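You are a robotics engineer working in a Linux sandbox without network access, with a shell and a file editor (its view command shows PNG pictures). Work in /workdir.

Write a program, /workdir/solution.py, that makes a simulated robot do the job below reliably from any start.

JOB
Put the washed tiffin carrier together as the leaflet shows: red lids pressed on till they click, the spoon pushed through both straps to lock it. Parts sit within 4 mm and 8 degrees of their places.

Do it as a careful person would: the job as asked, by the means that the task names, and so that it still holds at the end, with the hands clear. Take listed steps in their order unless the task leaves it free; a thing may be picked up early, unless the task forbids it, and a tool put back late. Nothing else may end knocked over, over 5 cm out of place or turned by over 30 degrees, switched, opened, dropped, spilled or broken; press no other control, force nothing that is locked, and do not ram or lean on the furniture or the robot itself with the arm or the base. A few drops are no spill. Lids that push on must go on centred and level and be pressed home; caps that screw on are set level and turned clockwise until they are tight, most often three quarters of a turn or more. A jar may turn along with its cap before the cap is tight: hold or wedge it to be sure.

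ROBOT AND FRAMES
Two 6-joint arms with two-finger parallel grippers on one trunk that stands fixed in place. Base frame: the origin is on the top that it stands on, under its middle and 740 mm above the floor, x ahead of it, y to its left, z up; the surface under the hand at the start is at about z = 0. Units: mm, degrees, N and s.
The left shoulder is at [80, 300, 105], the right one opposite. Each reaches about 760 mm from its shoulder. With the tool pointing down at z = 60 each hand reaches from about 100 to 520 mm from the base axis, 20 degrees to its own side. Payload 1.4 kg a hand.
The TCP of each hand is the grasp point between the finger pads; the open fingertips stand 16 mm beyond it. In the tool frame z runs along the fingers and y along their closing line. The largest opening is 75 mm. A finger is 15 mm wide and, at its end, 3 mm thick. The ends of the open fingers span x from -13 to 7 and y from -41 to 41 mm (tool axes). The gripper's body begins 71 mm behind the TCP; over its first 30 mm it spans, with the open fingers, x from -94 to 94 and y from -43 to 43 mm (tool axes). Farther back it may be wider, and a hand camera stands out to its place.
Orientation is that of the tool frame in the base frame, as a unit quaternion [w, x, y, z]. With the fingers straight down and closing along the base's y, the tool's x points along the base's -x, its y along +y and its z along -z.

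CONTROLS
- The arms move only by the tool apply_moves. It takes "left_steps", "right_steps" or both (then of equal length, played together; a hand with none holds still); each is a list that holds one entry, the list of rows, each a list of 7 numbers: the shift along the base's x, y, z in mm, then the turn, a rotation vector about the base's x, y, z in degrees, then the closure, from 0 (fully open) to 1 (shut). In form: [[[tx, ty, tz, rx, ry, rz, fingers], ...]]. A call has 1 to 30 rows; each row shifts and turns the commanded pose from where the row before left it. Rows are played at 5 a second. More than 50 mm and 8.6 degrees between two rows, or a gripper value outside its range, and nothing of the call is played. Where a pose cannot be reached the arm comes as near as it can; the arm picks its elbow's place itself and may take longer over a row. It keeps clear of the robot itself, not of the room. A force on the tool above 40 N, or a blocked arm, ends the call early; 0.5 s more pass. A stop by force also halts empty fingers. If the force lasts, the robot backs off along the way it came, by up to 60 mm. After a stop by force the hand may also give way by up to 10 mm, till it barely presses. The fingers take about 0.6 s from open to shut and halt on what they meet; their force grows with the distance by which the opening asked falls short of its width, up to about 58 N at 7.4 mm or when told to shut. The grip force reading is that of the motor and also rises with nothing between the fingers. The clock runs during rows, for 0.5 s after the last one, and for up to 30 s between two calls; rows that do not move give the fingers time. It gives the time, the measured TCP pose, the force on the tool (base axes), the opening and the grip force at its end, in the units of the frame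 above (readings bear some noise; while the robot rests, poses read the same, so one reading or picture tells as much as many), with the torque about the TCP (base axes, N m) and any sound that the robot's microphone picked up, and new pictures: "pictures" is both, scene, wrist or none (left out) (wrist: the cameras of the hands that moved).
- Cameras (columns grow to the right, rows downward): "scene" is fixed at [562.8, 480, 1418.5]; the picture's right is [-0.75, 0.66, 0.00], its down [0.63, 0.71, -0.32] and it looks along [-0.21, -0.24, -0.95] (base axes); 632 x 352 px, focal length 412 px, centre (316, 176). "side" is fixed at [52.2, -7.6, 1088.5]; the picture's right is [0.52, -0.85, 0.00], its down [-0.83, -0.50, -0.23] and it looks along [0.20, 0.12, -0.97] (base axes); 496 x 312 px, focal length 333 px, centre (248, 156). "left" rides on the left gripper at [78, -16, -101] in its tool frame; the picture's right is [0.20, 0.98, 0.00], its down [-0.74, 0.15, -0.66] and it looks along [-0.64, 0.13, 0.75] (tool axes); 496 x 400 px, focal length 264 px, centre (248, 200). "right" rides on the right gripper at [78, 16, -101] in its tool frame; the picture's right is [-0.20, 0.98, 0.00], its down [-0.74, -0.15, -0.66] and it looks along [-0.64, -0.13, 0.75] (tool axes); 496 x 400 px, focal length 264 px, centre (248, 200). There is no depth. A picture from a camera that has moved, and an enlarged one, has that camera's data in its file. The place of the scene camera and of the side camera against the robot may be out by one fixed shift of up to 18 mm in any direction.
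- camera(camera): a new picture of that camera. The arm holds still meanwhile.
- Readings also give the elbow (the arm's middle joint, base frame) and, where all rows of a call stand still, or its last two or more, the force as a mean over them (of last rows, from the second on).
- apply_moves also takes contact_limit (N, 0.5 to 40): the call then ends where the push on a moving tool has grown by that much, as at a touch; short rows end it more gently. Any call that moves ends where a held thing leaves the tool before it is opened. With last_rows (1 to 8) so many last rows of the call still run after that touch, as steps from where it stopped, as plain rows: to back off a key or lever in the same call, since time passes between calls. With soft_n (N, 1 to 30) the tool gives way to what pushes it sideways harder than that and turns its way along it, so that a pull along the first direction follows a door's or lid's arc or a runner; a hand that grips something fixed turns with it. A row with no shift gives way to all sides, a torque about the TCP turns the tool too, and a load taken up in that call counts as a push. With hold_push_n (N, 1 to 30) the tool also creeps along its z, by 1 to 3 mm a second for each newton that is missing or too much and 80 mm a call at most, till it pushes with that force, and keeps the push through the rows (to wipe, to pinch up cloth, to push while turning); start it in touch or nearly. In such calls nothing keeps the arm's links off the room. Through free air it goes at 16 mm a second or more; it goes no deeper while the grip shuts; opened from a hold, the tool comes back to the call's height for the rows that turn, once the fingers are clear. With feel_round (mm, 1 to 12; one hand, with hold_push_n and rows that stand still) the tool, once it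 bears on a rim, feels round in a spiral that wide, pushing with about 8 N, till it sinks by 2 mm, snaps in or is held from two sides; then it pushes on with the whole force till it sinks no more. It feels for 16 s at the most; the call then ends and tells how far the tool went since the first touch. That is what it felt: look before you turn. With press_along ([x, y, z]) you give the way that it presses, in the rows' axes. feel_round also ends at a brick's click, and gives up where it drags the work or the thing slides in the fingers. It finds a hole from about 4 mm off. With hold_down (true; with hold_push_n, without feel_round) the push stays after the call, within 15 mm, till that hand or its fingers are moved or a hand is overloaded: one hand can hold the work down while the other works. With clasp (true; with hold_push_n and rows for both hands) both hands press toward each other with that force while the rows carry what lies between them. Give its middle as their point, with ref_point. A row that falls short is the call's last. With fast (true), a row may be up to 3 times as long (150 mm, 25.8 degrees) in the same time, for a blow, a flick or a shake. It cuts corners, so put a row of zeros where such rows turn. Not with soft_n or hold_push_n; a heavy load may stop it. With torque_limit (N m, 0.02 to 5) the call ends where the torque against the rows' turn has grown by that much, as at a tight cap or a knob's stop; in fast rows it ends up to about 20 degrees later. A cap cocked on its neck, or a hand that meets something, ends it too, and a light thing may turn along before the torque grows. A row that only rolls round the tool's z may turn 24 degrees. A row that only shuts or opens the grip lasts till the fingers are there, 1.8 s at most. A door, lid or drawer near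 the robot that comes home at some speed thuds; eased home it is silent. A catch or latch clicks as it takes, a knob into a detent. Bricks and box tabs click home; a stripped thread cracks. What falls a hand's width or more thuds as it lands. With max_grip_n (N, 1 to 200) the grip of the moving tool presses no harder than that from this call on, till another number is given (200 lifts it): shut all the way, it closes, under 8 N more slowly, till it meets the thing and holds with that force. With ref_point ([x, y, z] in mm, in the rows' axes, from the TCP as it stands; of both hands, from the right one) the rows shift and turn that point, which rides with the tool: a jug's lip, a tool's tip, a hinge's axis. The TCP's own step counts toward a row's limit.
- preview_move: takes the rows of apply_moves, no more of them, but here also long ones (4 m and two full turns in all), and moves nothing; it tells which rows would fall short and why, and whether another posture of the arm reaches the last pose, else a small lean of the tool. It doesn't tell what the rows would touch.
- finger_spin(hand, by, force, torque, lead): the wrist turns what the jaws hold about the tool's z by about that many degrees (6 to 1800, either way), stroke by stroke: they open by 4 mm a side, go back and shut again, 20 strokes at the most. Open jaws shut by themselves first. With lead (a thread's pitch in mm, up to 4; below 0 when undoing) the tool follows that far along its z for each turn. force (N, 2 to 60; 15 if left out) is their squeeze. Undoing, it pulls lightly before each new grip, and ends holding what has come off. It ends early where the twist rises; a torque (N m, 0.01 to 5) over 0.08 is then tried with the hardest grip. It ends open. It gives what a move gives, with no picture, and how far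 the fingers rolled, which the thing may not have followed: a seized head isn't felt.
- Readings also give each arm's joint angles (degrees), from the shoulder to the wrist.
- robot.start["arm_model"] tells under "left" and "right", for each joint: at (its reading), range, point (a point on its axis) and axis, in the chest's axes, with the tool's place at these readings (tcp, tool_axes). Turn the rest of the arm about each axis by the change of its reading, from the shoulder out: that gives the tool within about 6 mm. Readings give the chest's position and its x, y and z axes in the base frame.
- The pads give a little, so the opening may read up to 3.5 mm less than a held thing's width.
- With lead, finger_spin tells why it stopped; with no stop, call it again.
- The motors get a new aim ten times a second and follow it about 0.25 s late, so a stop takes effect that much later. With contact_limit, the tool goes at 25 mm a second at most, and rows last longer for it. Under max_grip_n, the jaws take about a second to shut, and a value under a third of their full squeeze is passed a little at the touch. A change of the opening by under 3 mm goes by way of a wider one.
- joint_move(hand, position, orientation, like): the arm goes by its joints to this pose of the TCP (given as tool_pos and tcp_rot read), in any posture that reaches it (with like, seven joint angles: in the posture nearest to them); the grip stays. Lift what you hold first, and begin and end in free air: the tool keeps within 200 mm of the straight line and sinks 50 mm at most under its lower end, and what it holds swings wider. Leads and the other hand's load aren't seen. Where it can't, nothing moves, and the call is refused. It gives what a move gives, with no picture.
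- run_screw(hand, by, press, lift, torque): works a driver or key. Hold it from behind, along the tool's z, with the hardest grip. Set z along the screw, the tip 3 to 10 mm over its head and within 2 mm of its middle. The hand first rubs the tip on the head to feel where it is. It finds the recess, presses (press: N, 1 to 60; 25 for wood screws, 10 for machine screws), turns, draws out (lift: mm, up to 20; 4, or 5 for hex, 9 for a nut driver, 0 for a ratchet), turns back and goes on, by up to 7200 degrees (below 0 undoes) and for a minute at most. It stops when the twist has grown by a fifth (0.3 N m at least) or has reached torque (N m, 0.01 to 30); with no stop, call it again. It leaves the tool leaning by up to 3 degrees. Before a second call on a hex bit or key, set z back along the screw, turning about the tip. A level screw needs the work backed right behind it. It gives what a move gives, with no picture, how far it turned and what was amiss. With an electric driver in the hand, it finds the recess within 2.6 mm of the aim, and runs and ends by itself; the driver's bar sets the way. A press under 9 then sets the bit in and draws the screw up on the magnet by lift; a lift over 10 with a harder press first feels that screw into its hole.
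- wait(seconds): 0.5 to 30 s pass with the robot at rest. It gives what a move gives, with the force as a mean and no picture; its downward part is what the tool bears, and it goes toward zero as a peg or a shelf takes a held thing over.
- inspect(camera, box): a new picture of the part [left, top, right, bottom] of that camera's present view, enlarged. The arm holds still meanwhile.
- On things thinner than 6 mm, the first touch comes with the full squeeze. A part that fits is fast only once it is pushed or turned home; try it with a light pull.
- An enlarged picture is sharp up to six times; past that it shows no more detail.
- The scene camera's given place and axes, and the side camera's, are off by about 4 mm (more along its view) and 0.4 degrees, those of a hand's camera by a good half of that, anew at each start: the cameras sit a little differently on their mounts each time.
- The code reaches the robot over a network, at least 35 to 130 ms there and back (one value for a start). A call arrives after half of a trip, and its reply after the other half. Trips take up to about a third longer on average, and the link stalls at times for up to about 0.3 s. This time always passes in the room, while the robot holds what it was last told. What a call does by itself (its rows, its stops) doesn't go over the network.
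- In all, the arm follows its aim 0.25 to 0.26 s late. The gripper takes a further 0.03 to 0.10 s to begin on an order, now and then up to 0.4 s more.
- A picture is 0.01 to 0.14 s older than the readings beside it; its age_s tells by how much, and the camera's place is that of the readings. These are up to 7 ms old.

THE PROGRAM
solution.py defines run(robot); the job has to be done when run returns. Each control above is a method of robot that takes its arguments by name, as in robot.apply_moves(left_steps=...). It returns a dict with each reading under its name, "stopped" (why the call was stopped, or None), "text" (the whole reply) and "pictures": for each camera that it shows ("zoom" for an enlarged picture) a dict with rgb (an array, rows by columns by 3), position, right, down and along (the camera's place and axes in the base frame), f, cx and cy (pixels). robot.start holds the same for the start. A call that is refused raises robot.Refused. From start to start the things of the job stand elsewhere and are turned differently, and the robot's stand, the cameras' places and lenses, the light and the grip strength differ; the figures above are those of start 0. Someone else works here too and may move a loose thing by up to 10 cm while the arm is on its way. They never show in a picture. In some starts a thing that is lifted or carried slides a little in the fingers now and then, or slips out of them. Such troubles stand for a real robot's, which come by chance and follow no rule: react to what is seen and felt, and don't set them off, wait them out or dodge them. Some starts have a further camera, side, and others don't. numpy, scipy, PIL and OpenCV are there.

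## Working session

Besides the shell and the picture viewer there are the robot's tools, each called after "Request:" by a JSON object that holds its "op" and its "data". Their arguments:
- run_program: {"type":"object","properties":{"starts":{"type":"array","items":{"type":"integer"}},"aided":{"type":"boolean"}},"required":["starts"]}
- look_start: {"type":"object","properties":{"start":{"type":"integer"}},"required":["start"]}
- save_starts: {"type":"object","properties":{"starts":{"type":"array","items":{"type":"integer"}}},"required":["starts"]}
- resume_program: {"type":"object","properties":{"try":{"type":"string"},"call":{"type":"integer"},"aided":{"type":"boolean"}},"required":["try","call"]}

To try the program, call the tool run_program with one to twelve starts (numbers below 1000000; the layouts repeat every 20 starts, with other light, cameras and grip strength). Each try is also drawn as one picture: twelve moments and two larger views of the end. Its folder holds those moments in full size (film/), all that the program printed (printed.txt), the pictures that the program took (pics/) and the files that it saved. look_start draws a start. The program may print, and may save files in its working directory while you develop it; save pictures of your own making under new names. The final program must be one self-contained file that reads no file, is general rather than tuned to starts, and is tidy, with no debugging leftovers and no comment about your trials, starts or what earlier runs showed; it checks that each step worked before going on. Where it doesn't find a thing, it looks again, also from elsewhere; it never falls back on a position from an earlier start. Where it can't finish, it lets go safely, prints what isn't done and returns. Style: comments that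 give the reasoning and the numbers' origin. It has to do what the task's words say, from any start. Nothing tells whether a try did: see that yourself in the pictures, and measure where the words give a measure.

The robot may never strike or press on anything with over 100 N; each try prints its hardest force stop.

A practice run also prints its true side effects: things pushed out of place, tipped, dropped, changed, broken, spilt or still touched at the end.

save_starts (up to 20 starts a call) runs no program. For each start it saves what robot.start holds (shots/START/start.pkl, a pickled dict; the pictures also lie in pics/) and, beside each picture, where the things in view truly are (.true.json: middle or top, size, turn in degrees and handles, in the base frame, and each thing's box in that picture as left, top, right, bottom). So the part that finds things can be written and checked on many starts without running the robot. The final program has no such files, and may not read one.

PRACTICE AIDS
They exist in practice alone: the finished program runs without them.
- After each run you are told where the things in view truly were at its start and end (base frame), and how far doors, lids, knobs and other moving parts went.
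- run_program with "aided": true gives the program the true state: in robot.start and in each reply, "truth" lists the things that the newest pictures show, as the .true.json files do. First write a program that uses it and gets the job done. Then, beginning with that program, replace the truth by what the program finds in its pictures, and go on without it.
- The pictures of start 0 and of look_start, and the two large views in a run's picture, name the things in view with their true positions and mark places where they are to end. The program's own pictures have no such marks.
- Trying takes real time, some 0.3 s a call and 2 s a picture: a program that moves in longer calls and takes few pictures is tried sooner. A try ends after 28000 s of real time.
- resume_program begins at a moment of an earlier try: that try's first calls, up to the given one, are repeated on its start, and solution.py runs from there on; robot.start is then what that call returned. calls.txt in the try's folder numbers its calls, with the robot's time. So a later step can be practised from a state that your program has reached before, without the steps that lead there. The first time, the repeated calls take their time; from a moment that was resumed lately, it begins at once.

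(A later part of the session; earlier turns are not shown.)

```bash
cd /workdir && cat src/d_kinds.py src/d_planning0.py src/d_tracking.py
```

```text
# ======================================================================================
# The kinds of parts, and the ways to take hold of them
# ======================================================================================

FINGER_END = np.array([(7, 0, 16), (-5, 0, 16)], float)  # the two corners of a fingertip


def pinch(x, y, low, heading, tilt):
    """The tool's pose that has the pads at x, y and the fingers' lowest corner at the level `low`."""
    turn = hand_turn(heading, tilt)
    pad = carry(turn, (0, 0, 9))
    return shifted(turn, (x - pad[0], y - pad[1], low - carry(turn, FINGER_END)[:, 2].min()))


class Kind:
    """A kind of part. `grips` are tool poses in its axes, each with a cost (mm of clearance worth giving for it)."""

    def __init__(self, name, shape, period, width=0.0, grips=()):
        self.name, self.shape, self.width = name, shape, width
        self.period = period  # it looks the same after this turn; 0 if it is round
        self.turns = np.array([upright(0, 0, 0, yaw) for yaw in range(0, 360, period or 12)])
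        self.grips = np.array([grip for grip, _ in grips])
        self.costs = np.array([cost for _, cost in grips])
        self.balls = balls_round(shape, 5.0) if grips else None
        self.height = shape.bounds[1, 2]
        self.radius = norm(shape.points[:, :2]).max()


def round_grips(*lows):
    return [(pinch(0, 0, low, 0, tilt), abs(tilt - 15) / 25 + extra)
            for low, extra in lows for tilt in (-20, -10, 0, 10, 20, 30, 38, 46)]


def rim_grips(height):
    """Across the wall. A tilted fin lies less far along the curved wall than an upright one."""
    middle = (TIN_RADIUS + TIN_INSIDE) / 2
    return [(pinch(middle * np.cos(np.radians(angle)), middle * np.sin(np.radians(angle)), height - 17, angle + way, tilt),
             abs(tilt - 28) / 10)
            for angle in range(30, 151, 12) for way in (-90, 90) for tilt in (10, 20, 28, 36, 44)]


def divider_grips():
    return [(pinch(x, 0, DIVIDER_HEIGHT - 10, 0, tilt), abs(x) / 20 + abs(tilt - 15) / 25)
            for x in (-32, -24, -16, -10, 10, 16, 24) for tilt in (-10, 0, 10, 18, 26, 34, 42)]


def bar_grips():
    return [(pinch(x, 0, 37, 0, tilt), abs(x) / 10 + abs(tilt - 25) / 25)
            for x in (-24, -12, 0, 12) for tilt in (0, 10, 20, 28, 36, 44, 52)]


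def bowl_grips():
    """Across the bowl, which stays outside the straps; from behind it, the camera looks along the shaft."""
    return [(pinch(SPOON_BOWL + 2, 0, -6.5, heading, tilt), abs(tilt - 25) / 25 + extra)
            for heading, extra in ((180, 0), (0, 4)) for tilt in (-10, 0, 10, 18, 26, 34, 42)]


FRAME = Kind("frame", frame_shape(), 180)
TWO_WELL_TIN = Kind("two-well tin", well_tin_shape(), 180, 2.6, rim_grips(WELL_TIN))
GROOVED_TIN = Kind("deep tin", deep_tin_shape(), 180, 2.6, rim_grips(DEEP_TIN))
POT = Kind("pot", pot_shape(), 0, 45, round_grips((POT_HEIGHT - 14, 0), (POT_HEIGHT - 9, 1.5)))
POT_LID = Kind("red lid", pot_lid_shape(), 0, 52, round_grips((2.5, 0)))
LONG_DIVIDER = Kind("long divider", divider_shape(104, True), 180, 3, divider_grips())
SHORT_DIVIDER = Kind("short divider", divider_shape(92, False), 180, 3, divider_grips())
FLAT_LID = Kind("flat lid", lid_shape(55.5, 0, 2, 7.8, 4.5, 12.8, 14), 0, 15.6, round_grips((4.5, 0)))
KNOB_LID = Kind("knobbed lid", lid_shape(60.5, TIN_FOOT, 8, 15.6, 9.4, 19.6, 21), 0, 31.2, round_grips((10.5, 0)))
HANDLE = Kind("handle", handle_shape(), 180, 16, bar_grips())
SPOON = Kind("spoon", spoon_shape(), 360, 27, bowl_grips())
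ROOM = Kind("room", room_shape(), 360)

# ======================================================================================
# Keeping clear: the arm as balls, the room as solids, and ways between them
# ======================================================================================

FINGERS = {side: finger_shape(side) for side in BOTH}
PALMS = {side: palm_shape(side) for side in BOTH}
# The fingertips go into tight places and are covered finely, the rest more loosely.
FINGER_BALLS = np.vstack([balls_round(solid, slack) for solid, slack in zip(FINGERS[1].solids, (1.6, 3.5, 7.0))])
PALM_BALLS = {side: np.vstack([balls_round(solid, 7.0) for solid in PALMS[side].solids]) for side in BOTH}
MM_PER_DEGREE = np.array([8.0, 8.0, 7.0, 4.5, 3.2, 2.5])  # how far each joint swings the far end of the hand
CLEAR = 30.0  # clearances are worked out up to this


def link_rods(side, joints):
    """End points and radii of upper arm, elbow, forearm and wrist link; the forearm is set off by 60 mm."""
    shoulder, elbow, knuckle, wrist, _ = arm_points(side, joints)
    axis = unit(np.cross(UP, (wrist - arm_foot(side)) * [1, 1, 0]))
    along, bend = unit(knuckle - elbow), np.radians(ELBOW_STRAIGHT)
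    bump = elbow + 60 * (np.sin(bend) * along + np.cos(bend) * np.cross(along, axis))
    return [(shoulder, elbow, 46.0), (elbow, bump, 55.0), (bump, knuckle, 40.0), (knuckle, wrist, 42.0)]


class Obstacles:
    """Solids in the base frame, sorted out by their bounds before any exact distance is taken."""

    def __init__(self, solids):
        self.solids = list(solids)
        self.low, self.high = np.array([solid.bounds for solid in self.solids]).transpose(1, 0, 2)

    def clearance(self, middles, radii):
        """For each of several sets of balls, the least gap to anything."""
        gaps = np.full(middles.shape[:2], CLEAR)
        reach = radii + CLEAR
        low, high = (middles - reach[:, None]).transpose(2, 0, 1), (middles + reach[:, None]).transpose(2, 0, 1)
        near = ((low.min(axis=2).T[:, None] < self.high) & (high.max(axis=2).T[:, None] > self.low)).all(axis=2)
        for index in np.flatnonzero(near.any(axis=0)):
            sets = np.flatnonzero(near[:, index])
            close = np.ones((len(sets), len(radii)), bool)
            for axis in range(3):
                close &= (low[axis, sets] < self.high[index, axis]) & (high[axis, sets] > self.low[index, axis])
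            which, ball = np.nonzero(close)
            if len(ball):
                gap = self.solids[index].distance(middles[sets[which], ball]) - radii[ball]
                gaps[sets[which], ball] = np.minimum(gaps[sets[which], ball], gap)
        return gaps.min(axis=1)


class Reach:
    """What one arm can do among obstacles, with a given opening and load (balls in the tool's axes).

    Joint angles are meant as the arm reads them; `offsets` and `shift` turn them into the true pose.
    """

    def __init__(self, side, offsets, shift, solids, opening, load=None):
        self.side, self.offsets, self.shift = side, offsets, shift
        self.obstacles = Obstacles(solids)
        fingers = [FINGER_BALLS * (1, s, 1, 1) + (0, s * opening / 2, 0, 0) for s in BOTH]
        self.balls = np.vstack(fingers + [PALM_BALLS[side]] + ([] if load is None else [load]))
        # The wrist motor is always close to the forearm; what sticks out may swing into the own arm.
        self.outer = norm(self.balls[:, :3] - (-44, 0, -166)) > 110

    def joints(self, tools):
        return joints_for(self.side, shifted(tools, -self.shift)) - self.offsets

    def tools(self, joints):
        return shifted(tool_pose(self.side, joints + self.offsets), self.shift)

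    def room(self, joints):
        return np.minimum(joint_room(joints), joint_room(joints + self.offsets))

    def clearance(self, joints):
        """The least gap (mm) between arm, hand or load and anything else, for a stack of postures."""
        return np.concatenate([self._clearance(joints[k:k + 100]) for k in range(0, len(joints), 100)] + [[]])

    def _clearance(self, joints):
        hand = carry(self.tools(joints), self.balls[:, :3])
        gap = self.obstacles.clearance(hand, self.balls[:, 3])
        rods = link_rods(self.side, joints + self.offsets)
        shares = [np.linspace(0.45, 1, 5), np.array([1.0]), np.linspace(0.15, 1, 7), np.array([1.0])]
        links = np.concatenate([a[:, None] + share[:, None] * (b - a)[:, None]
                                for (a, b, _), share in zip(rods, shares)], axis=1) + self.shift
        radii = np.concatenate([[rod[2]] * len(share) for rod, share in zip(rods, shares)])
        gap = np.minimum(gap, self.obstacles.clearance(links, radii))
        outer, sizes = hand[:, self.outer][:, ::3], self.balls[self.outer, 3][::3]
        for (a, b, radius), spare in ((rods[0], 15), (rods[2], -10)):
            own = segment_gap(outer, a[:, None], b[:, None]) - sizes - radius - spare
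            gap = np.minimum(gap, own.min(axis=1))
        # Near joint 1's axis a small step of the wrist would swing the whole arm round.
        return np.minimum(gap, norm((rods[3][1] - arm_foot(self.side))[:, :2]) - 70)

    def ease(self, tools):
        """For rows of tool poses: the least clearance along each row, cut down near the joints' limits."""
        joints = self.joints(tools)
        result = np.minimum(3 * (self.room(joints).min(axis=1) - 1), CLEAR)
        for k in range(tools.shape[1]):
            alive = result > 0
            result[alive] = np.minimum(result[alive], self.clearance(joints[alive, k]))
        return result

    def way(self, start, goal, margin=24.0):
        """Postures that lead from start to goal in straight joint moves, or None.

        Two trees of free moves grow toward each other. Next to its ends, which may lie in tight
        places, the way needs only as much room as these have.
        """
        ends = np.array([start, goal])
        tight = self.clearance(ends)
        tight = np.minimum(0.8 * tight, tight - 1)

        def free_part(a, b):
            """How much of the move from a to b is free (0 to 1)."""
            shares = np.linspace(0, 1, int(norm((b - a) * MM_PER_DEGREE) / 14) + 2)[1:]
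            for first in range(0, len(shares), 24):
                joints = a + shares[first:first + 24, None] * (b - a)
                needed = (tight + 0.1 * norm((joints[:, None] - ends) * MM_PER_DEGREE)).min(axis=1)
                blocked = np.flatnonzero(self.clearance(joints) < np.minimum(needed, margin))
                if len(blocked):
                    return shares[first + blocked[0] - 1] if first + blocked[0] else 0.0
            return 1.0

        def grow(tree, aim):
            branch = min(tree, key=lambda chain: norm((chain[-1] - aim) * MM_PER_DEGREE))
            share = free_part(branch[-1], aim)
            if share > 0:
                tree.append(branch + [branch[-1] + (share if share == 1 else 0.8 * share) * (aim - branch[-1])])
            return share

        rng = np.random.default_rng(0)
        trees, aim = ([[start]], [[goal]]), goal
        for attempt in range(600):
            first, second = trees[attempt % 2], trees[1 - attempt % 2]
            if grow(first, aim) > 0 and grow(second, first[-1][-1]) == 1:
                chain = trees[0][-1] + trees[1][-1][-2::-1]
                break
            spread = rng.choice([60, 150, 300]) / MM_PER_DEGREE
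            aim = second[rng.integers(len(second))][-1] + rng.normal(size=6) * spread
            aim = np.clip(aim, JOINT_LOW + 2 + np.abs(self.offsets), JOINT_HIGH - 2 - np.abs(self.offsets))
        else:
            return None
        for _ in range(12 if len(chain) > 2 else 0):  # cut corners
            (i, j), (u, v) = np.sort(rng.choice(len(chain) - 1, 2, replace=False)), rng.random(2)
            a, b = chain[i] + u * (chain[i + 1] - chain[i]), chain[j] + v * (chain[j + 1] - chain[j])
            if free_part(a, b) == 1:
                chain = chain[:i + 1] + [a, b] + chain[j + 1:]
        short, at = [chain[0]], 0
        while at < len(chain) - 1:
            at = next(k for k in range(len(chain) - 1, at, -1) if k == at + 1 or free_part(chain[at], chain[k]) == 1)
            short.append(chain[at])
        return short

# ======================================================================================
# Where things are: a tree of poses, with one Kalman filter for all their errors
#
# The arms' readings are off by several degrees, and the cameras sit loosely on their mounts.
# These errors stay put, so each picture of a part also teaches the filter about the arm.
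# ======================================================================================

FREE = np.inf  # as a sigma: nothing is known or claimed


def variances(*sigmas):
    return np.diag(np.square(np.array(sigmas, float)))


def passed_down(local):
    """How a small step of a pose shows in the axes of another that is fixed to it at `local`."""
    turn, result = local[:3, :3].T, np.zeros((6, 6))
    result[:3, :3] = result[3:, 3:] = turn
    result[:3, 3:] = turn @ np.radians(np.cross(np.eye(3), local[:3, 3])).T
    return result


class Node:
    """A pose relative to a parent (None: the base frame). Its error is a step in its own axes."""

    def __init__(self, parent, local):
        self.parent, self.local, self.slot = parent, local, None

    @property
    def pose(self):
        return self.local if self.parent is None else self.parent.pose @ self.local

    @property
    def place(self):
        return self.pose[:3, 3]

    def own_sway(self):
        return np.eye(6)

    def correct(self, step):
        self.local = nudged(self.local, step)

    def rides_on(self, other):
        return self is other or (self.parent is not None and self.parent.rides_on(other))


class Links(Node):
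    """The tool's pose from the joints. The errors: an offset for each joint, and a shift of the whole arm."""

    def __init__(self, side, joints):
        self.parent, self.slot, self.side = None, None, side
        self.home, self.errors = joints, np.zeros(9)
        self.set_joints(joints)

    def set_joints(self, joints):
        self.joints = joints
        trials = self.errors + np.vstack([np.zeros(9), 0.01 * np.eye(9)])
        # The readings are truest where the hand starts, so the offsets count from there.
        shifts = (trials[:, 6:] + tool_pose(self.side, self.home)[:3, 3]
                  - tool_pose(self.side, self.home + trials[:, :6])[:, :3, 3])
        tools = shifted(tool_pose(self.side, joints + trials[:, :6]), shifts)
        self.offsets, self.shift, self.local = self.errors[:6], shifts[0], tools[0]
        steps = inverse(tools[0]) @ tools[1:]
        self._sway = np.hstack([steps[:, :3, 3], rotation_vector(steps)]).T / 0.01

    def own_sway(self):
        return self._sway

    def correct(self, step):
        self.errors = self.errors + step
        self.set_joints(self.joints)


class Part(Node):
    def __init__(self, kind, parent, local):
        super().__init__(parent, local)
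        self.kind, self.shape = kind, kind.shape

    @property
    def solid(self):
        return Placed(self.shape, self.pose)


class Belief:
    """The joint uncertainty of all nodes."""

    def __init__(self):
        self.nodes, self.covariance = [], np.zeros((0, 0))

    def add(self, node, *sigmas):
        size = len(self.covariance)
        node.slot = slice(size, size + len(sigmas))
        self.covariance = np.pad(self.covariance, (0, len(sigmas)))
        self.nodes.append(node)
        self.loosen(node, *sigmas)
        return node

    def loosen(self, node, *sigmas):
        self.covariance[node.slot, node.slot] += variances(*sigmas)

    def sway(self, node):
        """The step of a node's pose in the base frame for each error of the state."""
        if node is None:
            return np.zeros((6, len(self.covariance)))
        result = passed_down(node.local) @ self.sway(node.parent)
        result[:, node.slot] += node.own_sway()
        return result

    def relative(self, node, base):
        """A node's pose in the axes of another, and the sway of that."""
        local = node.pose if base is None else inverse(base.pose) @ node.pose
        return local, self.sway(node) - passed_down(local) @ self.sway(base)

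    def doubt(self, node, base):
        sway = self.relative(node, base)[1]
        return sway @ self.covariance @ sway.T

    def learn(self, node, base, found, information, doubt):
        """Take in a fit of a node's relative pose that was made with `doubt` as its prior."""
        local, sway = self.relative(node, base)
        cross = self.covariance @ sway.T
        change = cross @ np.linalg.solve(doubt, step_between(local, found))
        self.covariance -= cross @ np.linalg.solve(np.eye(6) + information @ doubt, information) @ cross.T
        self.covariance = (self.covariance + self.covariance.T) / 2
        for other in self.nodes:
            other.correct(change[other.slot])

    def assume(self, node, base, local, *sigmas):
        """Take in that a node stands at this relative pose, as sure as the sigmas say."""
        doubt = self.doubt(node, base) + 1e-6 * np.eye(6)
        information = np.diag(1 / np.square(np.array(sigmas, float)))
        present = self.relative(node, base)[0]
        step = doubt @ np.linalg.solve(np.eye(6) + information @ doubt, information @ step_between(present, local))
        self.learn(node, base, nudged(present, step), information, doubt)

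    def transform(self, node, rows):
        """Replace a node's errors by this blend of all errors."""
        self.covariance[node.slot] = rows @ self.covariance
        self.covariance[:, node.slot] = self.covariance @ rows.T

    def hand_over(self, node, parent):
        """From now on the node moves with this parent."""
        node.local, sway = self.relative(node, parent)
        node.parent = parent
        self.transform(node, sway)

    def reset(self, node, parent, local, *sigmas):
        """Forget where a node was."""
        node.parent, node.local = parent, local
        self.transform(node, np.zeros((6, len(self.covariance))))
        self.loosen(node, *sigmas)

    def fade(self, node, kept, *sigmas):
        """Let a small error partly give way to a fresh one of the same size."""
        rows = np.zeros((6, len(self.covariance)))
        rows[:, node.slot] = kept * np.eye(6)
        self.transform(node, rows)
        node.local = nudged(np.eye(4), kept * step_between(np.eye(4), node.local))
        self.loosen(node, *np.sqrt(1 - kept ** 2) * np.array(sigmas))
```

```bash
cd /workdir && cat src/e_arm.py src/f_cell.py src/z_debug.py e7.py e8.py build.sh feas.py vt.py
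```

```text
# ======================================================================================
# The arms
# ======================================================================================

WIDE_OPEN = 75.0
# Upright over its foot, an arm hides little from the cameras and is out of the other's way.
REST = np.array([0.0, -15, 50, 25, 90, 0])
WOBBLE = (0.4, 0.4, 0.4, 0.12, 0.12, 0.12)  # what fixed joint offsets leave unexplained (mm, degrees)
MOST_LAG = np.array([1.6, 2.5, 2.5, 3.0, 2.5, 3.0])  # degrees; more than friction and load explain


class Trouble(Exception):
    """A step didn't go as planned."""


class Arm:
    """One arm: what it reads, what it was last told (`aim`), and what the filter makes of it."""

    def __init__(self, name, belief, reply):
        self.name, self.side, self.belief = name, SIDE[name], belief
        # The readings are off most at the wrist: the tool is said to lie 2 to 6 degrees from them.
        self.links = belief.add(Links(self.side, self.joints_in(reply)), 0.5, 0.5, 0.5, 3.5, 1.3, 2.5, 3, 3, 3)
        self.tool = belief.add(Node(self.links, np.eye(4)), *WOBBLE)
        self.camera = belief.add(Node(self.tool, camera_mount(self.side)), 1.3, 1.3, 2.8, 0.2, 0.2, 0.2)
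        self.aim, self.opening, self.held = self.joints, WIDE_OPEN, None
        self.note(reply)

    @property
    def joints(self):
        return self.links.joints

    def joints_in(self, reply):
        """The tool's pose is read more finely than the joint angles, so these are worked out from it."""
        w, x, y, z = reply[f"{self.name}_tcp_rot"]
        joints = joints_for(self.side, pose(reply[f"{self.name}_tool_pos"], Rotation.from_quat([x, y, z, w]).as_matrix()))
        listed = np.delete(reply[f"{self.name}_joint angles"], 2)
        return joints if np.abs(joints - listed).max() < 1.5 else listed

    def note(self, reply):
        joints = self.joints_in(reply)
        moved = norm((joints - self.joints) * MM_PER_DEGREE)
        if moved > 2:
            self.belief.fade(self.tool, np.exp(-moved / 300), *WOBBLE)
        self.links.set_joints(joints)
        self.width = reply[f"{self.name}_grip_width"]
        self.force = np.array(reply[f"{self.name}_contact_force"])

    def joints_to(self, tool):
        """The readings at which the tool truly has this pose."""
        links = shifted(tool @ inverse(self.tool.local), -self.links.shift)
        return joints_for(self.side, links) - self.links.offsets

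    def miss(self, tool, point):
        """How far a point of the tool is from where this pose has it, and the turn that is missing."""
        here = self.tool.pose
        return carry(tool, point) - carry(here, point), rotation_vector(tool[:3, :3] @ here[:3, :3].T)

    def fingers(self):
        return [Placed(FINGERS[s], self.tool.pose @ pose((0, s * self.width / 2, 0))) for s in BOTH]

    def rods(self):
        rods = link_rods(self.side, self.joints + self.links.offsets)
        return [Rod(a + self.links.shift, b + self.links.shift, radius) for a, b, radius in rods]

    def solids(self):
        return self.rods() + self.fingers() + [Placed(PALMS[self.side], self.tool.pose)]

# ======================================================================================
# Moving and looking
# ======================================================================================

CLUTTER = 48.0  # a hand on its way stays above this level, in case a thing has been moved unseen
FIT_FLOOR = variances(0.15, 0.15, 0.15, 0.06, 0.06, 0.06)  # the shapes are no truer than this
SEEN = 0.62  # a part counts as seen if this share of its outline lies on edges


class Cell:
    """The robot and what it believes of the things around it."""

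    def __init__(self, robot):
        self.robot, self.belief = robot, Belief()
        self.arms = [Arm(name, self.belief, robot.start) for name in SIDE]
        self.parts, self.room, self.stand = [], None, stand_solids()
        self.lenses = {name: Picture(data) for name, data in robot.start["pictures"].items()}
        self.sounds = ""
        for arm in self.arms:
            self.see_fingers(arm, self.lenses[arm.name])

    def other(self, arm):
        return self.arms[arm is self.arms[0]]

    def note(self, reply):
        for arm in self.arms:
            arm.note(reply)
        self.sounds += " ".join(str(value) for key, value in reply.items() if "sound" in key)

    # ---- what is in the way

    def solids(self, without=()):
        """The room and the parts, save those that ride on the given nodes."""
        room = [Placed(solid, self.room.pose) for solid in self.room.shape.solids] if self.room else []
        parts = [part.solid for part in self.parts if not any(part.rides_on(node) for node in without)]
        return self.stand + room + parts

    def reach(self, arm, opening, without=(), load=None, extra=(), alone=False):
        """`alone` plans as if the other arm were at rest."""
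        solids = self.solids([arm.tool, *without]) + list(extra) + ([] if alone else self.other(arm).solids())
        return Reach(arm.side, arm.links.offsets, arm.links.shift, solids, opening, load)

    def reach_on_the_way(self, arm, alone=False):
        load = None
        if arm.held:
            load = np.column_stack([carry(arm.held.local, arm.held.kind.balls[:, :3]), arm.held.kind.balls[:, 3]])
        return self.reach(arm, max(arm.width, arm.opening), load=load, alone=alone)

    # ---- moving

    def play(self, arm, postures, **options):
        """Command these postures one after the other, a row each. Returns why it ended early, if it did."""
        closure = float(np.clip(1 - arm.opening / WIDE_OPEN, 0, 1))
        tools = tool_pose(arm.side, np.array([arm.aim, *postures]))
        turns = rotation_vector(tools[1:, :3, :3] @ np.swapaxes(tools[:-1, :3, :3], 1, 2))
        rows = [[*step, closure] for step in np.hstack([np.diff(tools[:, :3, 3], axis=0), turns]).round(4).tolist()]
        for first in range(0, len(rows), 30):
            reply = self.robot.apply_moves(**{f"{arm.name}_steps": [rows[first:first + 30]]}, **options)
            self.note(reply)
            ended = reply["stopped"] or next((key for key in reply if "out of reach" in key), None)
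            if ended:
                arm.aim = arm.joints  # after a stop the rows count from where the arm is
                return ended
        arm.aim = postures[-1]
        return None

    def pause(self):
        self.note(self.robot.wait(seconds=0.5))

    def set_opening(self, arm, opening):
        arm.opening = min(opening, WIDE_OPEN)
        self.play(arm, [arm.aim, arm.aim])

    def travel(self, arm, goal):
        """Go to a posture by a free way."""
        reach = self.reach_on_the_way(arm)
        reach.obstacles = Obstacles(reach.obstacles.solids + [Hull(corners((-2e3, 2e3), (-2e3, 2e3), (-9, CLUTTER - 24)))])
        way = reach.way(arm.joints, goal) or reach.way(arm.joints, goal, margin=10.0)
        if way is None:
            raise Trouble(f"no free way for the {arm.name} arm")
        pace, postures = (0.8 if arm.held else 1.0), []
        for a, b in zip(way, way[1:]):
            # Rows stay well under 50 mm and 8.6 degrees. They are halved at either end, and a row
            # of rest follows, so that the trailing arm doesn't cut the corner.
            tools = tool_pose(arm.side, np.linspace(a, b, 11))
            steps = inverse(tools[:-1]) @ tools[1:]
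            count = int(10 * max(norm(steps[:, :3, 3]).max() / 44, norm(rotation_vector(steps)).max() / 7.8) / pace) + 1
            shares = np.append(np.arange(count) + 0.5, [count, count]) / count
            postures += list(a + shares[:, None] * (b - a))
        ended = self.play(arm, postures)
        if ended:
            raise Trouble(f"the {arm.name} arm was stopped on its way: {ended}")

    def rest(self, arm):
        if norm((arm.joints - REST) * MM_PER_DEGREE) > 60:
            self.travel(arm, REST)

    def glide(self, arm, tool, stride=8.0, point=(0, 0, 0), **options):
        """Move straight toward a true pose of the tool.

        Friction and load leave the arm off its aim. That lag is taken to last, so that repeated
        moves work it off. The wrist's joints stick most; while the tool's turn is right, a small
        miss of `point` is made up by the three big joints alone.
        """
        change = arm.joints_to(tool) - arm.joints
        if not np.isfinite(change).all():
            raise Trouble(f"the {arm.name} arm can't reach that far")
        shift, turn = arm.miss(tool, point)
        if norm(shift) < 2.5 and norm(turn) < 0.45:
            places = carry(tool_pose(arm.side, arm.joints + np.eye(4, 6, -1)), [point])[:, 0]
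            change = np.append(np.linalg.solve((places[1:] - places[0]).T, shift), [0, 0, 0])
        goal = arm.joints + change + np.clip(arm.aim - arm.joints, -MOST_LAG, MOST_LAG)
        start, end = tool_pose(arm.side, np.array([arm.aim, goal]))
        step = step_between(start, end)
        count = int(max(norm(step[:3]) / stride, norm(step[3:]) / 4)) + 1
        postures = joints_for(arm.side, np.array([nudged(start, step * (k + 1) / count) for k in range(count)]))
        if joint_room(postures).min() < -4:
            raise Trouble(f"the {arm.name} arm can't reach that far")
        return self.play(arm, list(postures), **options)

    def settle(self, arm, tool, tolerance, point=(0, 0, 0), tries=6, weights=(1, 1, 0.6)):
        """Glide till a point of the tool is within the tolerance of its place. Returns the miss that is left."""
        for attempt in range(tries + 1):
            shift, turn = arm.miss(tool, point)
            miss = norm(shift * weights)
            if attempt == tries or (miss < tolerance and norm(turn) < 0.5 + tolerance / 4):
                return miss
            ended = self.glide(arm, tool, point=point)
            if ended:
                raise Trouble(f"the {arm.name} hand was stopped: {ended}")

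    # ---- looking

    def snap(self, name, box=None):
        if box is None:
            return Picture(self.robot.camera(camera=name)["pictures"][name])
        return Picture(self.robot.inspect(camera=name, box=[int(side) for side in box])["pictures"]["zoom"])

    def photograph(self, arm, *parts):
        """A picture of these parts, enlarged to about two pixels a millimetre if they are far away."""
        self.pause()
        lens, size = self.lenses[arm.name], np.array(self.lenses[arm.name].rgb.shape[1::-1])
        points = np.vstack([carry(self.belief.relative(part, arm.camera)[0], part.shape.points[::5]) for part in parts])
        distance = max(points[:, 2].min(), 50)
        doubt = max(np.sqrt(np.trace(self.belief.doubt(part, arm.camera)[:3, :3])) for part in parts)
        low, high = np.clip(bounds_of(lens.pixels(points), (12 + 2 * doubt) * lens.f / distance), 0, size)
        share = max(((high - low) / size).max(), lens.f / distance / 2.2)
        if share > 0.75:
            return self.snap(arm.name)
        corner = np.clip((low + high - share * size) / 2, 0, size * (1 - share))
        return self.snap(arm.name, [*corner, *(corner + share * size)])

    def blockers(self, camera, part):
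        """The solids that may stand between a camera and a part, in the camera's axes."""
        solids = self.stand + [other.solid for other in self.parts if other is not part]
        if self.room and part is not self.room:
            solids.append(Placed(self.room.shape.solids[0], self.room.pose))  # the leaflet
        for arm in self.arms:
            solids += arm.fingers() + [Placed(RAIL, arm.tool.pose)] if camera is arm.camera else arm.solids()
        low, high = np.array([solid.bounds for solid in solids]).transpose(1, 0, 2)
        ends = carry(part.pose, bounds_of(part.shape.points))
        near = segment_gap((low + high) / 2, camera.place, ends.mean(axis=0)) < (norm(high - low) + norm(ends[1] - ends[0])) / 2
        back = inverse(camera.pose)
        return [(solid, back) for solid, chosen in zip(solids, near) if chosen]

    def see_fingers(self, arm, picture):
        """The fingers' outline tells how the camera sits on its mount."""
        guess, doubt = self.belief.relative(arm.tool, arm.camera)[0], self.belief.doubt(arm.tool, arm.camera) + FIT_FLOOR
        fit = fit_pose(picture, finger_edges(arm.width, arm.side), guess, doubt)
        if fit and fit.support > 0.45:
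            self.belief.learn(arm.tool, arm.camera, fit.in_camera, fit.information, doubt)

    def see(self, picture, camera, part, play=None, enough=SEEN):
        """Fit a part in a picture and learn from it. Returns the fit, or None if the part isn't there.

        If it doesn't fit well where it should be, it may have shifted by `play` (six sigmas).
        """
        guess, blockers = self.belief.relative(part, camera)[0], self.blockers(camera, part)
        doubt = self.belief.doubt(part, camera) + FIT_FLOOR
        fit = fit_pose(picture, part.shape, guess, doubt, blockers)
        if play is not None and not (fit and fit.support > 0.85 and fit.surprise < 10):
            wider = fit_pose(picture, part.shape, guess, doubt + variances(*play), blockers)
            if wider and wider.support >= enough and (not fit or wider.score > fit.score + 0.03):
                self.belief.loosen(part, *play)
                fit, doubt = wider, doubt + variances(*play)
        if not fit or fit.support < enough or fit.surprise > 40:
            return None
        self.belief.learn(part, camera, fit.in_camera, fit.information, doubt)
        return fit

    def viewpoints(self, arm, spot, distances=(210, 290, 400)):
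        """Free postures from which the hand's camera has a spot in view just beyond the fingertips."""
        tools = []
        for heading, slope, distance in itertools.product(range(0, 360, 20), (20, 35, 50, 65, 80), distances):
            # The camera looks 41 degrees ahead of the fingers; they leave its view free up to 8 degrees short of that.
            camera = hand_turn(heading, 69 - slope) @ arm.camera.local
            sight = rotation((0, 0, heading)) @ rotation((0, slope, 0)) @ [1, 0, 0]
            tools.append(shifted(hand_turn(heading, 69 - slope), spot - distance * sight - camera[:3, 3]))
        reach = self.reach_on_the_way(arm)
        tools = np.array(tools)
        tools = tools[(tools[:, 2, 3] > CLUTTER + 25) & (reach.room(reach.joints(tools)) > 6)]
        joints = reach.joints(tools)
        return joints[reach.clearance(joints) > 26]

    def in_view(self, picture, camera, part):
        """The share of a part's outline that a picture should show."""
        in_camera = self.belief.relative(part, camera)[0]
        shown = Outline(picture, part.shape, in_camera, self.blockers(camera, part)).count
        return shown / len(part.shape.edges_seen_from(inverse(in_camera)[:3, 3])[0])

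    def calibrate(self, arm, frame):
        """Look at the frame and what stands round it from very different postures."""
        views = self.viewpoints(arm, carry(frame.pose, (0, 0, 60)), (270, 350, 430))
        taken = [views[np.argmin(norm((views - np.median(views, axis=0)) * MM_PER_DEGREE))]]
        for _ in range(4):
            self.travel(arm, taken[-1])
            self.pause()
            picture = self.snap(arm.name)
            if self.see(picture, arm.camera, frame):
                for part in self.parts:
                    near = norm(part.place - arm.camera.place) < 450
                    if part is not frame and near and self.in_view(picture, arm.camera, part) > 0.7:
                        self.see(picture, arm.camera, part, enough=0.7)
            taken.append(views[np.argmax(norm(views[:, None] - taken).min(axis=1))])

# ---------------- development only ----------------
import pickle, time, sys, traceback
np.set_printoptions(suppress=True, linewidth=200, precision=2)
LOG = open('log.txt', 'w'); STATE = dict(n=0, t=0.0, pic=0)
def say(*a): print(f"[{STATE['n']} {STATE['t']:.0f}s]", *a, file=LOG, flush=True)
class Spy:
    def __init__(s, r): s.r = r; s.start = r.start; s.Refused = r.Refused; s.truth = r.start.get('truth')
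    def __getattr__(s, name):
        def call(**k):
            STATE['n'] += 1; reply = getattr(s.r, name)(**k); STATE['t'] = reply.get('time_s', STATE['t'])
            if reply.get('truth'): s.truth = reply['truth']
            odd = {a: b for a, b in reply.items() if b is not None and not (a.startswith(('left_', 'right_', 'chest')) or a in ('text', 'time_s', 'pictures', 'truth') or 'joints allow' in a or 'times; it' in a or a in ('taken', 'head pan, tilt', 'stops so far'))}
            if odd: say('  reply', odd)
            return reply
        return call
_snap = Cell.snap
def snap(self, name, box=None):
    p = _snap(self, name, box); p.n = STATE['n']; p.name = name; return p
Cell.snap = snap
_see = Cell.see
def see(self, picture, camera, part, *a, **k):
    guess = self.belief.relative(part, camera)[0]; doubt = self.belief.doubt(part, camera); blockers = self.blockers(camera, part); before = part.local
    t = time.process_time(); global fit_pose; fits = []; plain = fit_pose
    def spy(*a, **k): f = plain(*a, **k); fits.append(f); return f
    fit_pose = spy
    try: fit = _see(self, picture, camera, part, *a, **k)
    finally: fit_pose = plain
    f = fit or max((f for f in fits if f), key=lambda f: f.score, default=None); n = getattr(picture, 'n', 0)
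    say(f"  see {n} {part.kind.name}:", 'OK' if fit else 'NO', [f and (round(f.support, 2), round(f.surprise), f.count) for f in fits], f and step_between(guess, f.in_camera), 'sd', np.sqrt(np.diag(doubt)), 'own', step_between(before, part.local), f"{time.process_time()-t:.1f}s")
    STATE.setdefault('sees', []).append(dict(n=n, cam=getattr(picture, 'name', None), joints={a.name: a.joints for a in self.arms}, part=self.parts.index(part) if part in self.parts else -1, pose=part.pose, info=f and f.information, kind=part.kind.name, guess=guess, doubt=doubt, found=f and f.in_camera, ok=bool(fit), f=picture.f, centre=picture.centre, blockers=[(describe(s), T) for s, T in blockers], pixels=f and Outline(picture, part.shape, f.in_camera, blockers).pixels.astype(np.float32), matched=f and f.matched))
    with open('sees.pkl', 'ab') as out: pickle.dump(STATE['sees'].pop(), out)
    return fit
Cell.see = see
def shapes_by_name():
    d = {k: v.shape for k, v in globals().items() if isinstance(v, Kind)}
    d.update({f'F{s}': FINGERS[s] for s in BOTH}); d.update({f'P{s}': PALMS[s] for s in BOTH}); d['RAIL'] = RAIL; return d
def describe(s):
    if isinstance(s, Placed): return next((k for k, v in shapes_by_name().items() if v is s.inner), None), s.frame
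    return ('rod', s.a, s.b, s.radius) if isinstance(s, Rod) else (None, None)
def truth_parts(cell, noise=5):
    names = {'tiffin frame': FRAME, 'two-well tin': TWO_WELL_TIN, 'pickle pot': POT, 'deep grooved tin': GROOVED_TIN, 'long divider': LONG_DIVIDER, 'short divider': SHORT_DIVIDER, 'flat inner lid': FLAT_LID, 'black-knobbed lid': KNOB_LID, 'carrying handle': HANDLE, 'locking spoon': SPOON, 'pickle pot lid': POT_LID}
    rng = np.random.default_rng(0); seen = set()
    for x in cell.robot.truth:
        k = names[x['name']]
        if (k, tuple(x['centre'])) in seen: continue
        seen.add((k, tuple(x['centre'])))
        T = upright(*(np.array(x['centre'][:2]) + rng.normal(size=2) * noise), x['foot_top_z'][0] + (3 if k is SPOON else 0), x['yaw'] + rng.normal() * noise / 2)
        p = cell.belief.add(Part(k, None, T), noise * 1.3, noise * 1.3, .2, .1, .1, noise if k.period else .1); cell.parts.append(p); p.true = x
    knob = [p for p in cell.parts if p.kind is KNOB_LID][0]
    cell.room = cell.belief.add(Part(ROOM, None, upright(550, 150, 0) if knob.place[1] > 420 else upright(500, 0, 0)), 3, 3, .01, .01, .01, .3)
def run(robot):
    cell = Cell(Spy(robot)); out = []
    for arm in cell.arms:
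        say(arm.name, step_between(camera_mount(arm.side), arm.camera.local))
        cell.rest(arm)
    for name in ('scene', 'side'):
        if name not in cell.lenses: continue
        lens = cell.lenses[name]; cell.snap(name)
        size = np.array([lens.width, lens.height])
        grid = np.array([(x, y, 0) for x in range(-60, 700, 20) for y in range(-500, 620, 20)], float)
        seen = carry(inverse(lens.frame), grid); px = lens.pixels(seen); ok = lens.inside(px, 0); px = px[ok]
        share = lens.f / np.median(seen[:, 2]) / (0.95 if name == 'scene' else .8)
        low, high = bounds_of(px); tile = share * size; n = np.ceil((high - low) / tile / .92).astype(int)
        for i in range(n[0]):
            for j in range(n[1]):
                c = low + (high - low - tile) * np.array([i, j]) / np.maximum(n - 1, 1); c = np.clip(c, 0, size - tile)
                if ((px > c) & (px < c + tile)).all(1).sum() > 15: cell.snap(name, [*c, *(c + tile)])
        print(name, n, STATE['n'], [a.joints.round() for a in cell.arms])
def run(robot):
    cell = Cell(Spy(robot)); truth_parts(cell); L, R = cell.arms; frame = cell.parts[0]; rng = np.random.default_rng(1)
    try:
        cell.rest(R)
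        for arm in cell.arms:
            cell.calibrate(arm, frame)
            near = [p for p in cell.parts if p.kind.period and p.kind is not SPOON and p.place[1] * arm.side > 0 or p is frame]
            for k in range(14):
                part = near[k % len(near)]; views = cell.viewpoints(arm, carry(part.pose, (0, 0, 30)), (190, 250))
                if not len(views): continue
                cell.travel(arm, views[rng.integers(len(views))]); cell.pause(); picture = cell.snap(arm.name)
                for p in [part] + [p for p in cell.parts if p is not part]:
                    if norm(p.place - arm.camera.place) < 380 and cell.in_view(picture, arm.camera, p) > .6: cell.see(picture, arm.camera, p)
            say(arm.name, arm.links.errors, np.sqrt(np.diag(cell.belief.covariance)[arm.links.slot])); cell.rest(arm)
        for p in cell.parts: say(p.kind.name, p.place[:2] - p.true['centre'][:2], np.sqrt(np.diag(cell.belief.doubt(p, None))))
        for tilt in (0, 25):
            cell.set_opening(L, 30); reach = cell.reach(L, 30)
            c = np.array([pinch(x, y, 0, h, tilt) for x in range(160, 280, 20) for y in range(60, 220, 20) for h in range(-120, 60, 15)])
            T = c[np.argmax(reach.ease(np.stack([shifted(c, UP * h) for h in (18, 40, 70)], 1)) - .01 * np.abs(reach.joints(c)[:, 5]).clip(0, 200).__array__().round() if 0 else reach.ease(np.stack([shifted(c, UP * h) for h in (28, 40, 70)], 1)))]
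            say('touch at', T[:3, 3], yaw_of(T)); cell.travel(L, L.joints_to(shifted(T, UP * 70)))
            for h in (40, 20, 10, 6): cell.glide(L, shifted(T, UP * h))
            say('settled', cell.settle(L, shifted(T, UP * 4), .6))
            for k in range(9):
                aim = L.joints_to(shifted(L.tool.pose, -1.5 * UP)) - L.joints + L.aim
                cell.play(L, [aim]); say(tilt, 'low corner z', carry(L.tool.pose, FINGER_END)[:, 2], 'F', L.force, 'lag', (tool_pose(1, L.aim) - tool_pose(1, L.joints))[:3, 3])
                if L.force[2] > 22: break
            cell.glide(L, shifted(T, UP * 70))
        cell.set_opening(L, 50); shots = []
        for heading in (-90, -20, -150):
            T = shifted(hand_turn(heading, 0), (200, 60, 110))
            try: cell.travel(L, L.joints_to(T))
            except Trouble as t: say(t); continue
            views = cell.viewpoints(R, carry(L.tool.pose, (-20, 0, -25)), (210, 260))
            cams = tool_pose(-1, views) @ camera_mount(-1); views = views[np.argsort(cams[:, 2, 3] + .3 * np.abs(cams[:, 0, 3] - 200))]
            cell.travel(R, views[0]); cell.pause()
            lens = cell.lenses['right']; c = lens.pixels(carry(cell.belief.relative(L.tool, R.camera)[0], (-25, 0, -30)))
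            c = np.clip(c, (112, 90), (384, 310)); p = cell.snap('right', [*(c - (112, 90)), *(c + (112, 90))])
            shots.append((p.rgb, p.f, p.centre, cell.belief.relative(L.tool, R.camera)[0], L.width)); pickle.dump(shots, open('shots.pkl', 'wb'))
            cell.rest(R)
    except Exception: say(traceback.format_exc())
#!/bin/bash
# build.sh [experiment.py] : development build; build.sh final : the final program
cd /workdir
if [ "$1" = final ]; then cat src/[a-y]_*.py > solution.py; else cat src/[a-z]_*.py $1 > solution.py; fi
python3 -m py_compile solution.py && wc -l solution.py
from vt import *
import sys
NAMES={'tiffin frame':FRAME,'two-well tin':TWO_WELL_TIN,'pickle pot':POT,'deep grooved tin':GROOVED_TIN,'long divider':LONG_DIVIDER,'short divider':SHORT_DIVIDER,'flat inner lid':FLAT_LID,'black-knobbed lid':KNOB_LID,'carrying handle':HANDLE,'locking spoon':SPOON,'pickle pot lid':POT_LID}
ROOM=room_shape()
def truth(st):
    T={}
    for f in glob.glob(f'/workdir/shots/{st}/pics/*.true.json'):
        for x in json.load(open(f))['things']: T[x['name'],tuple(x['centre'])]=x
    out=[]
    for x in T.values():
        k=NAMES[x['name']]; out.append((k,upright(*x['centre'][:2],x['foot_top_z'][0]+(3 if k is SPOON else 0),x['yaw'])))
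    room=upright(500,0,0) if st in (4,7,9,16,17,19) else upright(550,150,0)
    return room,out
def evalg(side,kind,solids,at,opening,rise,way=UP):
    R=Reach(side,np.zeros(6),np.zeros(3),solids,opening)
    tools=(at@kind.turns[:,None]@kind.grips[None]).reshape(-1,4,4)
    rows=np.stack([shifted(tools,way*h) for h in np.linspace(0,rise,max(3,int(rise/20)+1))],1)
    return R.ease(rows).reshape(len(kind.turns),-1)
def desc(kind,g):
    G=kind.grips[g]; return f"x{G[0,3]+G[0,2]*9:.0f},y{G[1,3]+G[1,2]*9:.0f},t{np.degrees(np.arcsin(-G[2,0])):.0f}"
if __name__=='__main__':
  for st in map(int,sys.argv[1:]):
    room,things=truth(st); F=[p for k,p in things if k is FRAME][0]
    fixed=[Placed(s,room) for s in ROOM.solids]+stand_solids()
    steps=[(TWO_WELL_TIN,upright(0,0,4),192),(POT,upright(0,WELL,6.5),60),(POT,upright(0,-WELL,6.5),60),(POT_LID,upright(0,WELL,29.5),40),(POT_LID,upright(0,-WELL,29.5),40),
      (GROOVED_TIN,upright(0,0,47),149),(LONG_DIVIDER,upright(0,0,49.5),66),(SHORT_DIVIDER,upright(0,0,49.5,90),66),(FLAT_LID,upright(0,0,77.5),119),
      (TWO_WELL_TIN,upright(0,0,99),97),(POT,upright(0,WELL,101.5),60),(POT,upright(0,-WELL,101.5),60),(POT_LID,upright(0,WELL,124.5),40),(POT_LID,upright(0,-WELL,124.5),40),
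      (KNOB_LID,upright(0,0,142),54),(HANDLE,upright(0,0,163),33),(SPOON,upright(12.3,0,168),0),(SPOON,upright(-12.3,0,168,180),0)]
    print('== start',st,F[:2,3],round(yaw_of(F)))
    built=[Placed(FRAME.shape,F)]; loose=[(k,p) for k,p in things if k is not FRAME]; t0=time.time()
    for kind,rel,rise in steps:
        at=F@rel; line=f'{kind.name:14s}'
        src=[x for x in loose if x[0] is kind]
        for side in (1,-1):
            way=UP if kind is not SPOON else at[:3,0]
            pl=evalg(side,kind,fixed+built+[Placed(k.shape,p) for k,p in loose if kind is not SPOON or k is not SPOON],at,kind.width+7,rise or 170,way).max(0)
            g=np.argmax(np.minimum(pl,8)-kind.costs); line+=f' | {"LR"[side<0]} place {pl[g]:5.1f} {desc(kind,g):14s}'
            if src:
                pk=evalg(side,kind,fixed+built+[Placed(k.shape,p) for k,p in loose if p is not src[0][1]],src[0][1],kind.width+14,40).max(0)
                both=np.minimum(pk,pl); line+=f' pick {pk.max():5.1f} both {both.max():5.1f}'
        print(line)
        if kind is not SPOON:
            built.append(Placed(kind.shape,at))
            if src: loose=[x for x in loose if x is not src[0]]
    print(round(time.time()-t0,1),'s')
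from an import *
import json,time,os
for _f in sorted(glob.glob('/workdir/src/[a-d]_*.py')): exec(compile(open(_f).read(),_f,'exec'))
def loadpic(path):
    d=json.load(open(path+'.json')); d={k:(np.array(v) if isinstance(v,list) else v) for k,v in d.items()}
    d['rgb']=cv2.imread(path+'.png')[:,:,::-1].copy(); return d
def draw(pic,items,s=2,crop=None,gain=1.0):
    im=cv2.resize(np.clip(pic.rgb[:,:,::-1]*gain,0,255).astype(np.uint8),None,fx=s,fy=s,interpolation=cv2.INTER_CUBIC); allp=[]
    for it in items:
        o=Outline(pic,*it[:3]); col=it[3] if len(it)>3 else (0,0,255)
        for p in o.pixels: cv2.circle(im,tuple((((p+.5)*s-.5)*16).round().astype(int).tolist()),10,col,-1,cv2.LINE_AA,4)
        allp.append(o.pixels)
    if crop is not None:
        a=np.vstack(allp)*s; x0,y0=np.maximum(a.min(0)-crop,0).astype(int); x1,y1=(a.max(0)+crop).astype(int); im=im[y0:y1,x0:x1]
    return im
def cam_in(pic,in_camera):
    T=inverse(in_camera); return dict(rgb=pic.rgb,f=pic.f,cx=pic.centre[0]+.5,cy=pic.centre[1]+.5,position=T[:3,3],right=T[:3,0],down=T[:3,1],along=T[:3,2])
def cov(*s): return np.diag(np.array(s,float)**2)
```

View /workdir/start0/pics/000_scene.png

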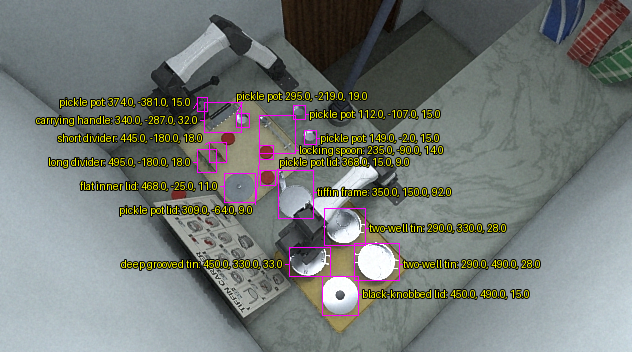

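```bash
cd /workdir && cat an.py mont.py && ls runs runs/011_start3 && ls runs/009_start0/pics && cat shots/0/pics/000_scene.true.json | head -c 2500
```

```text
import pickle,cv2,numpy as np,glob
from k0 import *
from mont import mont
np.set_printoptions(suppress=True,linewidth=200,precision=2)
def rundir(n): return glob.glob(f'/workdir/runs/{n:03d}_*' if isinstance(n,int) else f'/workdir/runs/{n[0]:03d}_start{n[1]}')[0]
def pics(n):
    P=pickle.load(open(rundir(n)+'/pics.pkl','rb'))
    for p in P: p['rgb']=cv2.imdecode(p['rgb'],1)
    return P
def log(n): return pickle.load(open(rundir(n)+'/log.pkl','rb'))
def proj(c,P):
    d=np.asarray(P)-c['position']; z=d@c['along']
    return np.stack([c['cx']+c['f']*(d@c['right'])/z,c['cy']+c['f']*(d@c['down'])/z],-1)
def rect(c,O,U,V,ur,vr,s=3,grid=10,gain=1.0):
    u=np.arange(ur[0],ur[1],1/s); v=np.arange(vr[0],vr[1],1/s)
    P=np.asarray(O)+u[None,:,None]*np.asarray(U)+v[:,None,None]*np.asarray(V)
    m=(proj(c,P)-0.5).astype(np.float32)
    im=cv2.remap(c['rgb'],m[...,0],m[...,1],cv2.INTER_CUBIC)[:,:,::-1]
    im=np.clip(im*gain,0,255).astype(np.uint8).copy(); g=im.copy()
    for x in range(int(np.ceil(ur[0]/grid))*grid,int(ur[1]),grid):
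        X=int(round((x-ur[0])*s)); cv2.line(g,(X,0),(X,9999),(0,255,255) if x else (0,0,255),1)
        if x%(2*grid)==0: cv2.putText(im,str(x),(X+1,10),0,.33,(0,255,255));cv2.putText(g,str(x),(X+1,10),0,.33,(0,255,255))
    for y in range(int(np.ceil(vr[0]/grid))*grid,int(vr[1]),grid):
        Y=int(round((y-vr[0])*s)); cv2.line(g,(0,Y),(9999,Y),(0,255,255) if y else (0,0,255),1)
        if y%(2*grid)==0: cv2.putText(im,str(y),(1,Y-1),0,.33,(0,255,255));cv2.putText(g,str(y),(1,Y-1),0,.33,(0,255,255))
    return cv2.addWeighted(im,.8,g,.2,0)
import sys,cv2,numpy as np
def mont(out,files,cols=2,scale=1.0,label=True):
    ims=[cv2.imread(f) if isinstance(f,str) else f for f in files]
    ims=[cv2.resize(i,None,fx=scale,fy=scale,interpolation=cv2.INTER_CUBIC if scale>1 else cv2.INTER_AREA) for i in ims]
    h=max(i.shape[0] for i in ims); w=max(i.shape[1] for i in ims)
    rows=(len(ims)+cols-1)//cols
    o=np.zeros((rows*h,cols*w,3),np.uint8)
    for k,i in enumerate(ims):
        if label and isinstance(files[k],str): cv2.putText(i,files[k].split('/')[-1][:-4],(3,12),0,0.4,(0,255,255),1)
        o[k//cols*h:k//cols*h+i.shape[0],k%cols*w:k%cols*w+i.shape[1]]=i
    cv2.imwrite(out,o)
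if __name__=='__main__':
    mont(sys.argv[1],sys.argv[4:],int(sys.argv[2]),float(sys.argv[3]))
runs:
002_start11
003_start10
004_start10
005_start0
005_start1
005_start13
005_start6
006_start13
007_start13
007_start6
008_start2
009_start0
009_start1
010_start4
011_start3

runs/011_start3:
calls.txt
film
film.png
log.txt
pics
printed.txt
sees.pkl
solution.py
000_left.json
000_left.png
000_right.json
000_right.png
000_scene.json
000_scene.png
000_side.json
000_side.png
004_scene.json
004_scene.png
005_zoom.json
005_zoom.png
006_zoom.json
006_zoom.png
007_zoom.json
007_zoom.png
008_zoom.json
008_zoom.png
009_zoom.json
009_zoom.png
010_zoom.json
010_zoom.png
011_zoom.json
011_zoom.png
012_zoom.json
012_zoom.png
013_zoom.json
013_zoom.png
014_zoom.json
014_zoom.png
015_zoom.json
015_zoom.png
016_zoom.json
016_zoom.png
017_side.json
017_side.png
018_zoom.json
018_zoom.png
019_zoom.json
019_zoom.png
020_zoom.json
020_zoom.png
021_zoom.json
021_zoom.png
022_zoom.json
022_zoom.png
023_zoom.json
023_zoom.png
024_zoom.json
024_zoom.png
025_zoom.json
025_zoom.png
026_zoom.json
026_zoom.png
{"time_s": 0.0, "things": [{"name": "tiffin frame", "centre": [350.0, 150.0, 92.0], "size": [136.0, 121.0, 184.0], "yaw": -90.0, "tilt": 0, "foot_top_z": [0.0, 184.0], "box": [278, 170, 313, 218]}, {"name": "two-well tin", "centre": [290.0, 330.0, 28.0], "size": [146.0, 120.0, 48.0], "yaw": -50.0, "tilt": 0, "foot_top_z": [4.0, 52.0], "box": [324, 208, 365, 245]}, {"name": "pickle pot", "centre": [149.0, -2.0, 15.0], "size": [45.0, 45.0, 30.0], "yaw": -73.0, "tilt": 0, "foot_top_z": [0.0, 30.0], "box": [304, 130, 316, 144]}, {"name": "pickle pot", "centre": [112.0, -107.0, 15.0], "size": [45.0, 45.0, 30.0], "yaw": 62.0, "tilt": 0, "foot_top_z": [0.0, 30.0], "box": [293, 105, 305, 119]}, {"name":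 "two-well tin", "centre": [290.0, 490.0, 28.0], "size": [146.0, 120.0, 48.0], "yaw": -50.0, "tilt": 0, "foot_top_z": [4.0, 52.0], "box": [354, 243, 399, 280]}, {"name": "pickle pot", "centre": [374.0, -381.0, 15.0], "size": [45.0, 45.0, 30.0], "yaw": -99.0, "tilt": 0, "foot_top_z": [0.0, 30.0], "box": [197, 97, 207, 111]}, {"name": "pickle pot", "centre": [295.0, -219.0, 19.0], "size": [45.0, 45.0, 30.0], "yaw": -90.0, "tilt": 0, "foot_top_z": [4.0, 34.0], "box": [236, 113, 249, 127]}, {"name": "deep grooved tin", "centre": [450.0, 330.0, 33.0], "size": [146.0, 120.0, 57.0], "yaw": -50.0, "tilt": 0, "foot_top_z": [4.0, 61.0], "box": [289, 247, 330, 276]}, {"name": "long divider", "centre": [495.0, -180.0, 18.0], "size": [104.0, 3.0, 28.0], "yaw": -90.0, "tilt": 0, "foot_top_z": [4.0, 32.0], "box": [197, 149, 216, 172]}, {"name": "short divider", "centre": [445.0, -180.0, 18.0], "size": [92.0, 3.0, 28.0], "yaw": -90.0, "tilt": 0, "foot_top_z": [4.0, 32.0], "box": [209, 142, 226, 162]}, {"name": "flat inner lid", "centre": [468.0, -25.0, 11.0], "size": [111.0, 111.0, 14.0], "yaw": -90.0, "tilt": 0, "foot_top_z": [4.0, 18.0], "box": [224, 173, 255, 202]}, {"name": "black-knobbed lid", "centre": [450.0, 490.0, 15.0], "size": [121.0, 121.0, 21.0], "yaw": -90.0, "tilt": 0, "foot_top_z": [4.0, 25.0], "box": [322, 276, 358, 315]}, {"name": "carrying handle", "centre": [340.0, -287.0, 32.0], "size": [151.0, 32.0, 56.0], "yaw": 0.0, "tilt": 0, "foot_top_z": [4.0, 60.0], "box": [204, 102, 241, 132]}, {"name": "locking spoon", "centre": [235.0, -90.0, 14.0], "size": [201.0, 27.0, 6.0], "yaw": -90.0, "tilt": 0, "foot_top_z": [11.0, 17.0], "box": [259, 115, 295, 153]}, {"name": "pickle pot lid", "centre": [368.0, 15.0, 9.0], "size": [52.0, 52.0, 10.0], "yaw": -90.0, "tilt": 0, "
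```

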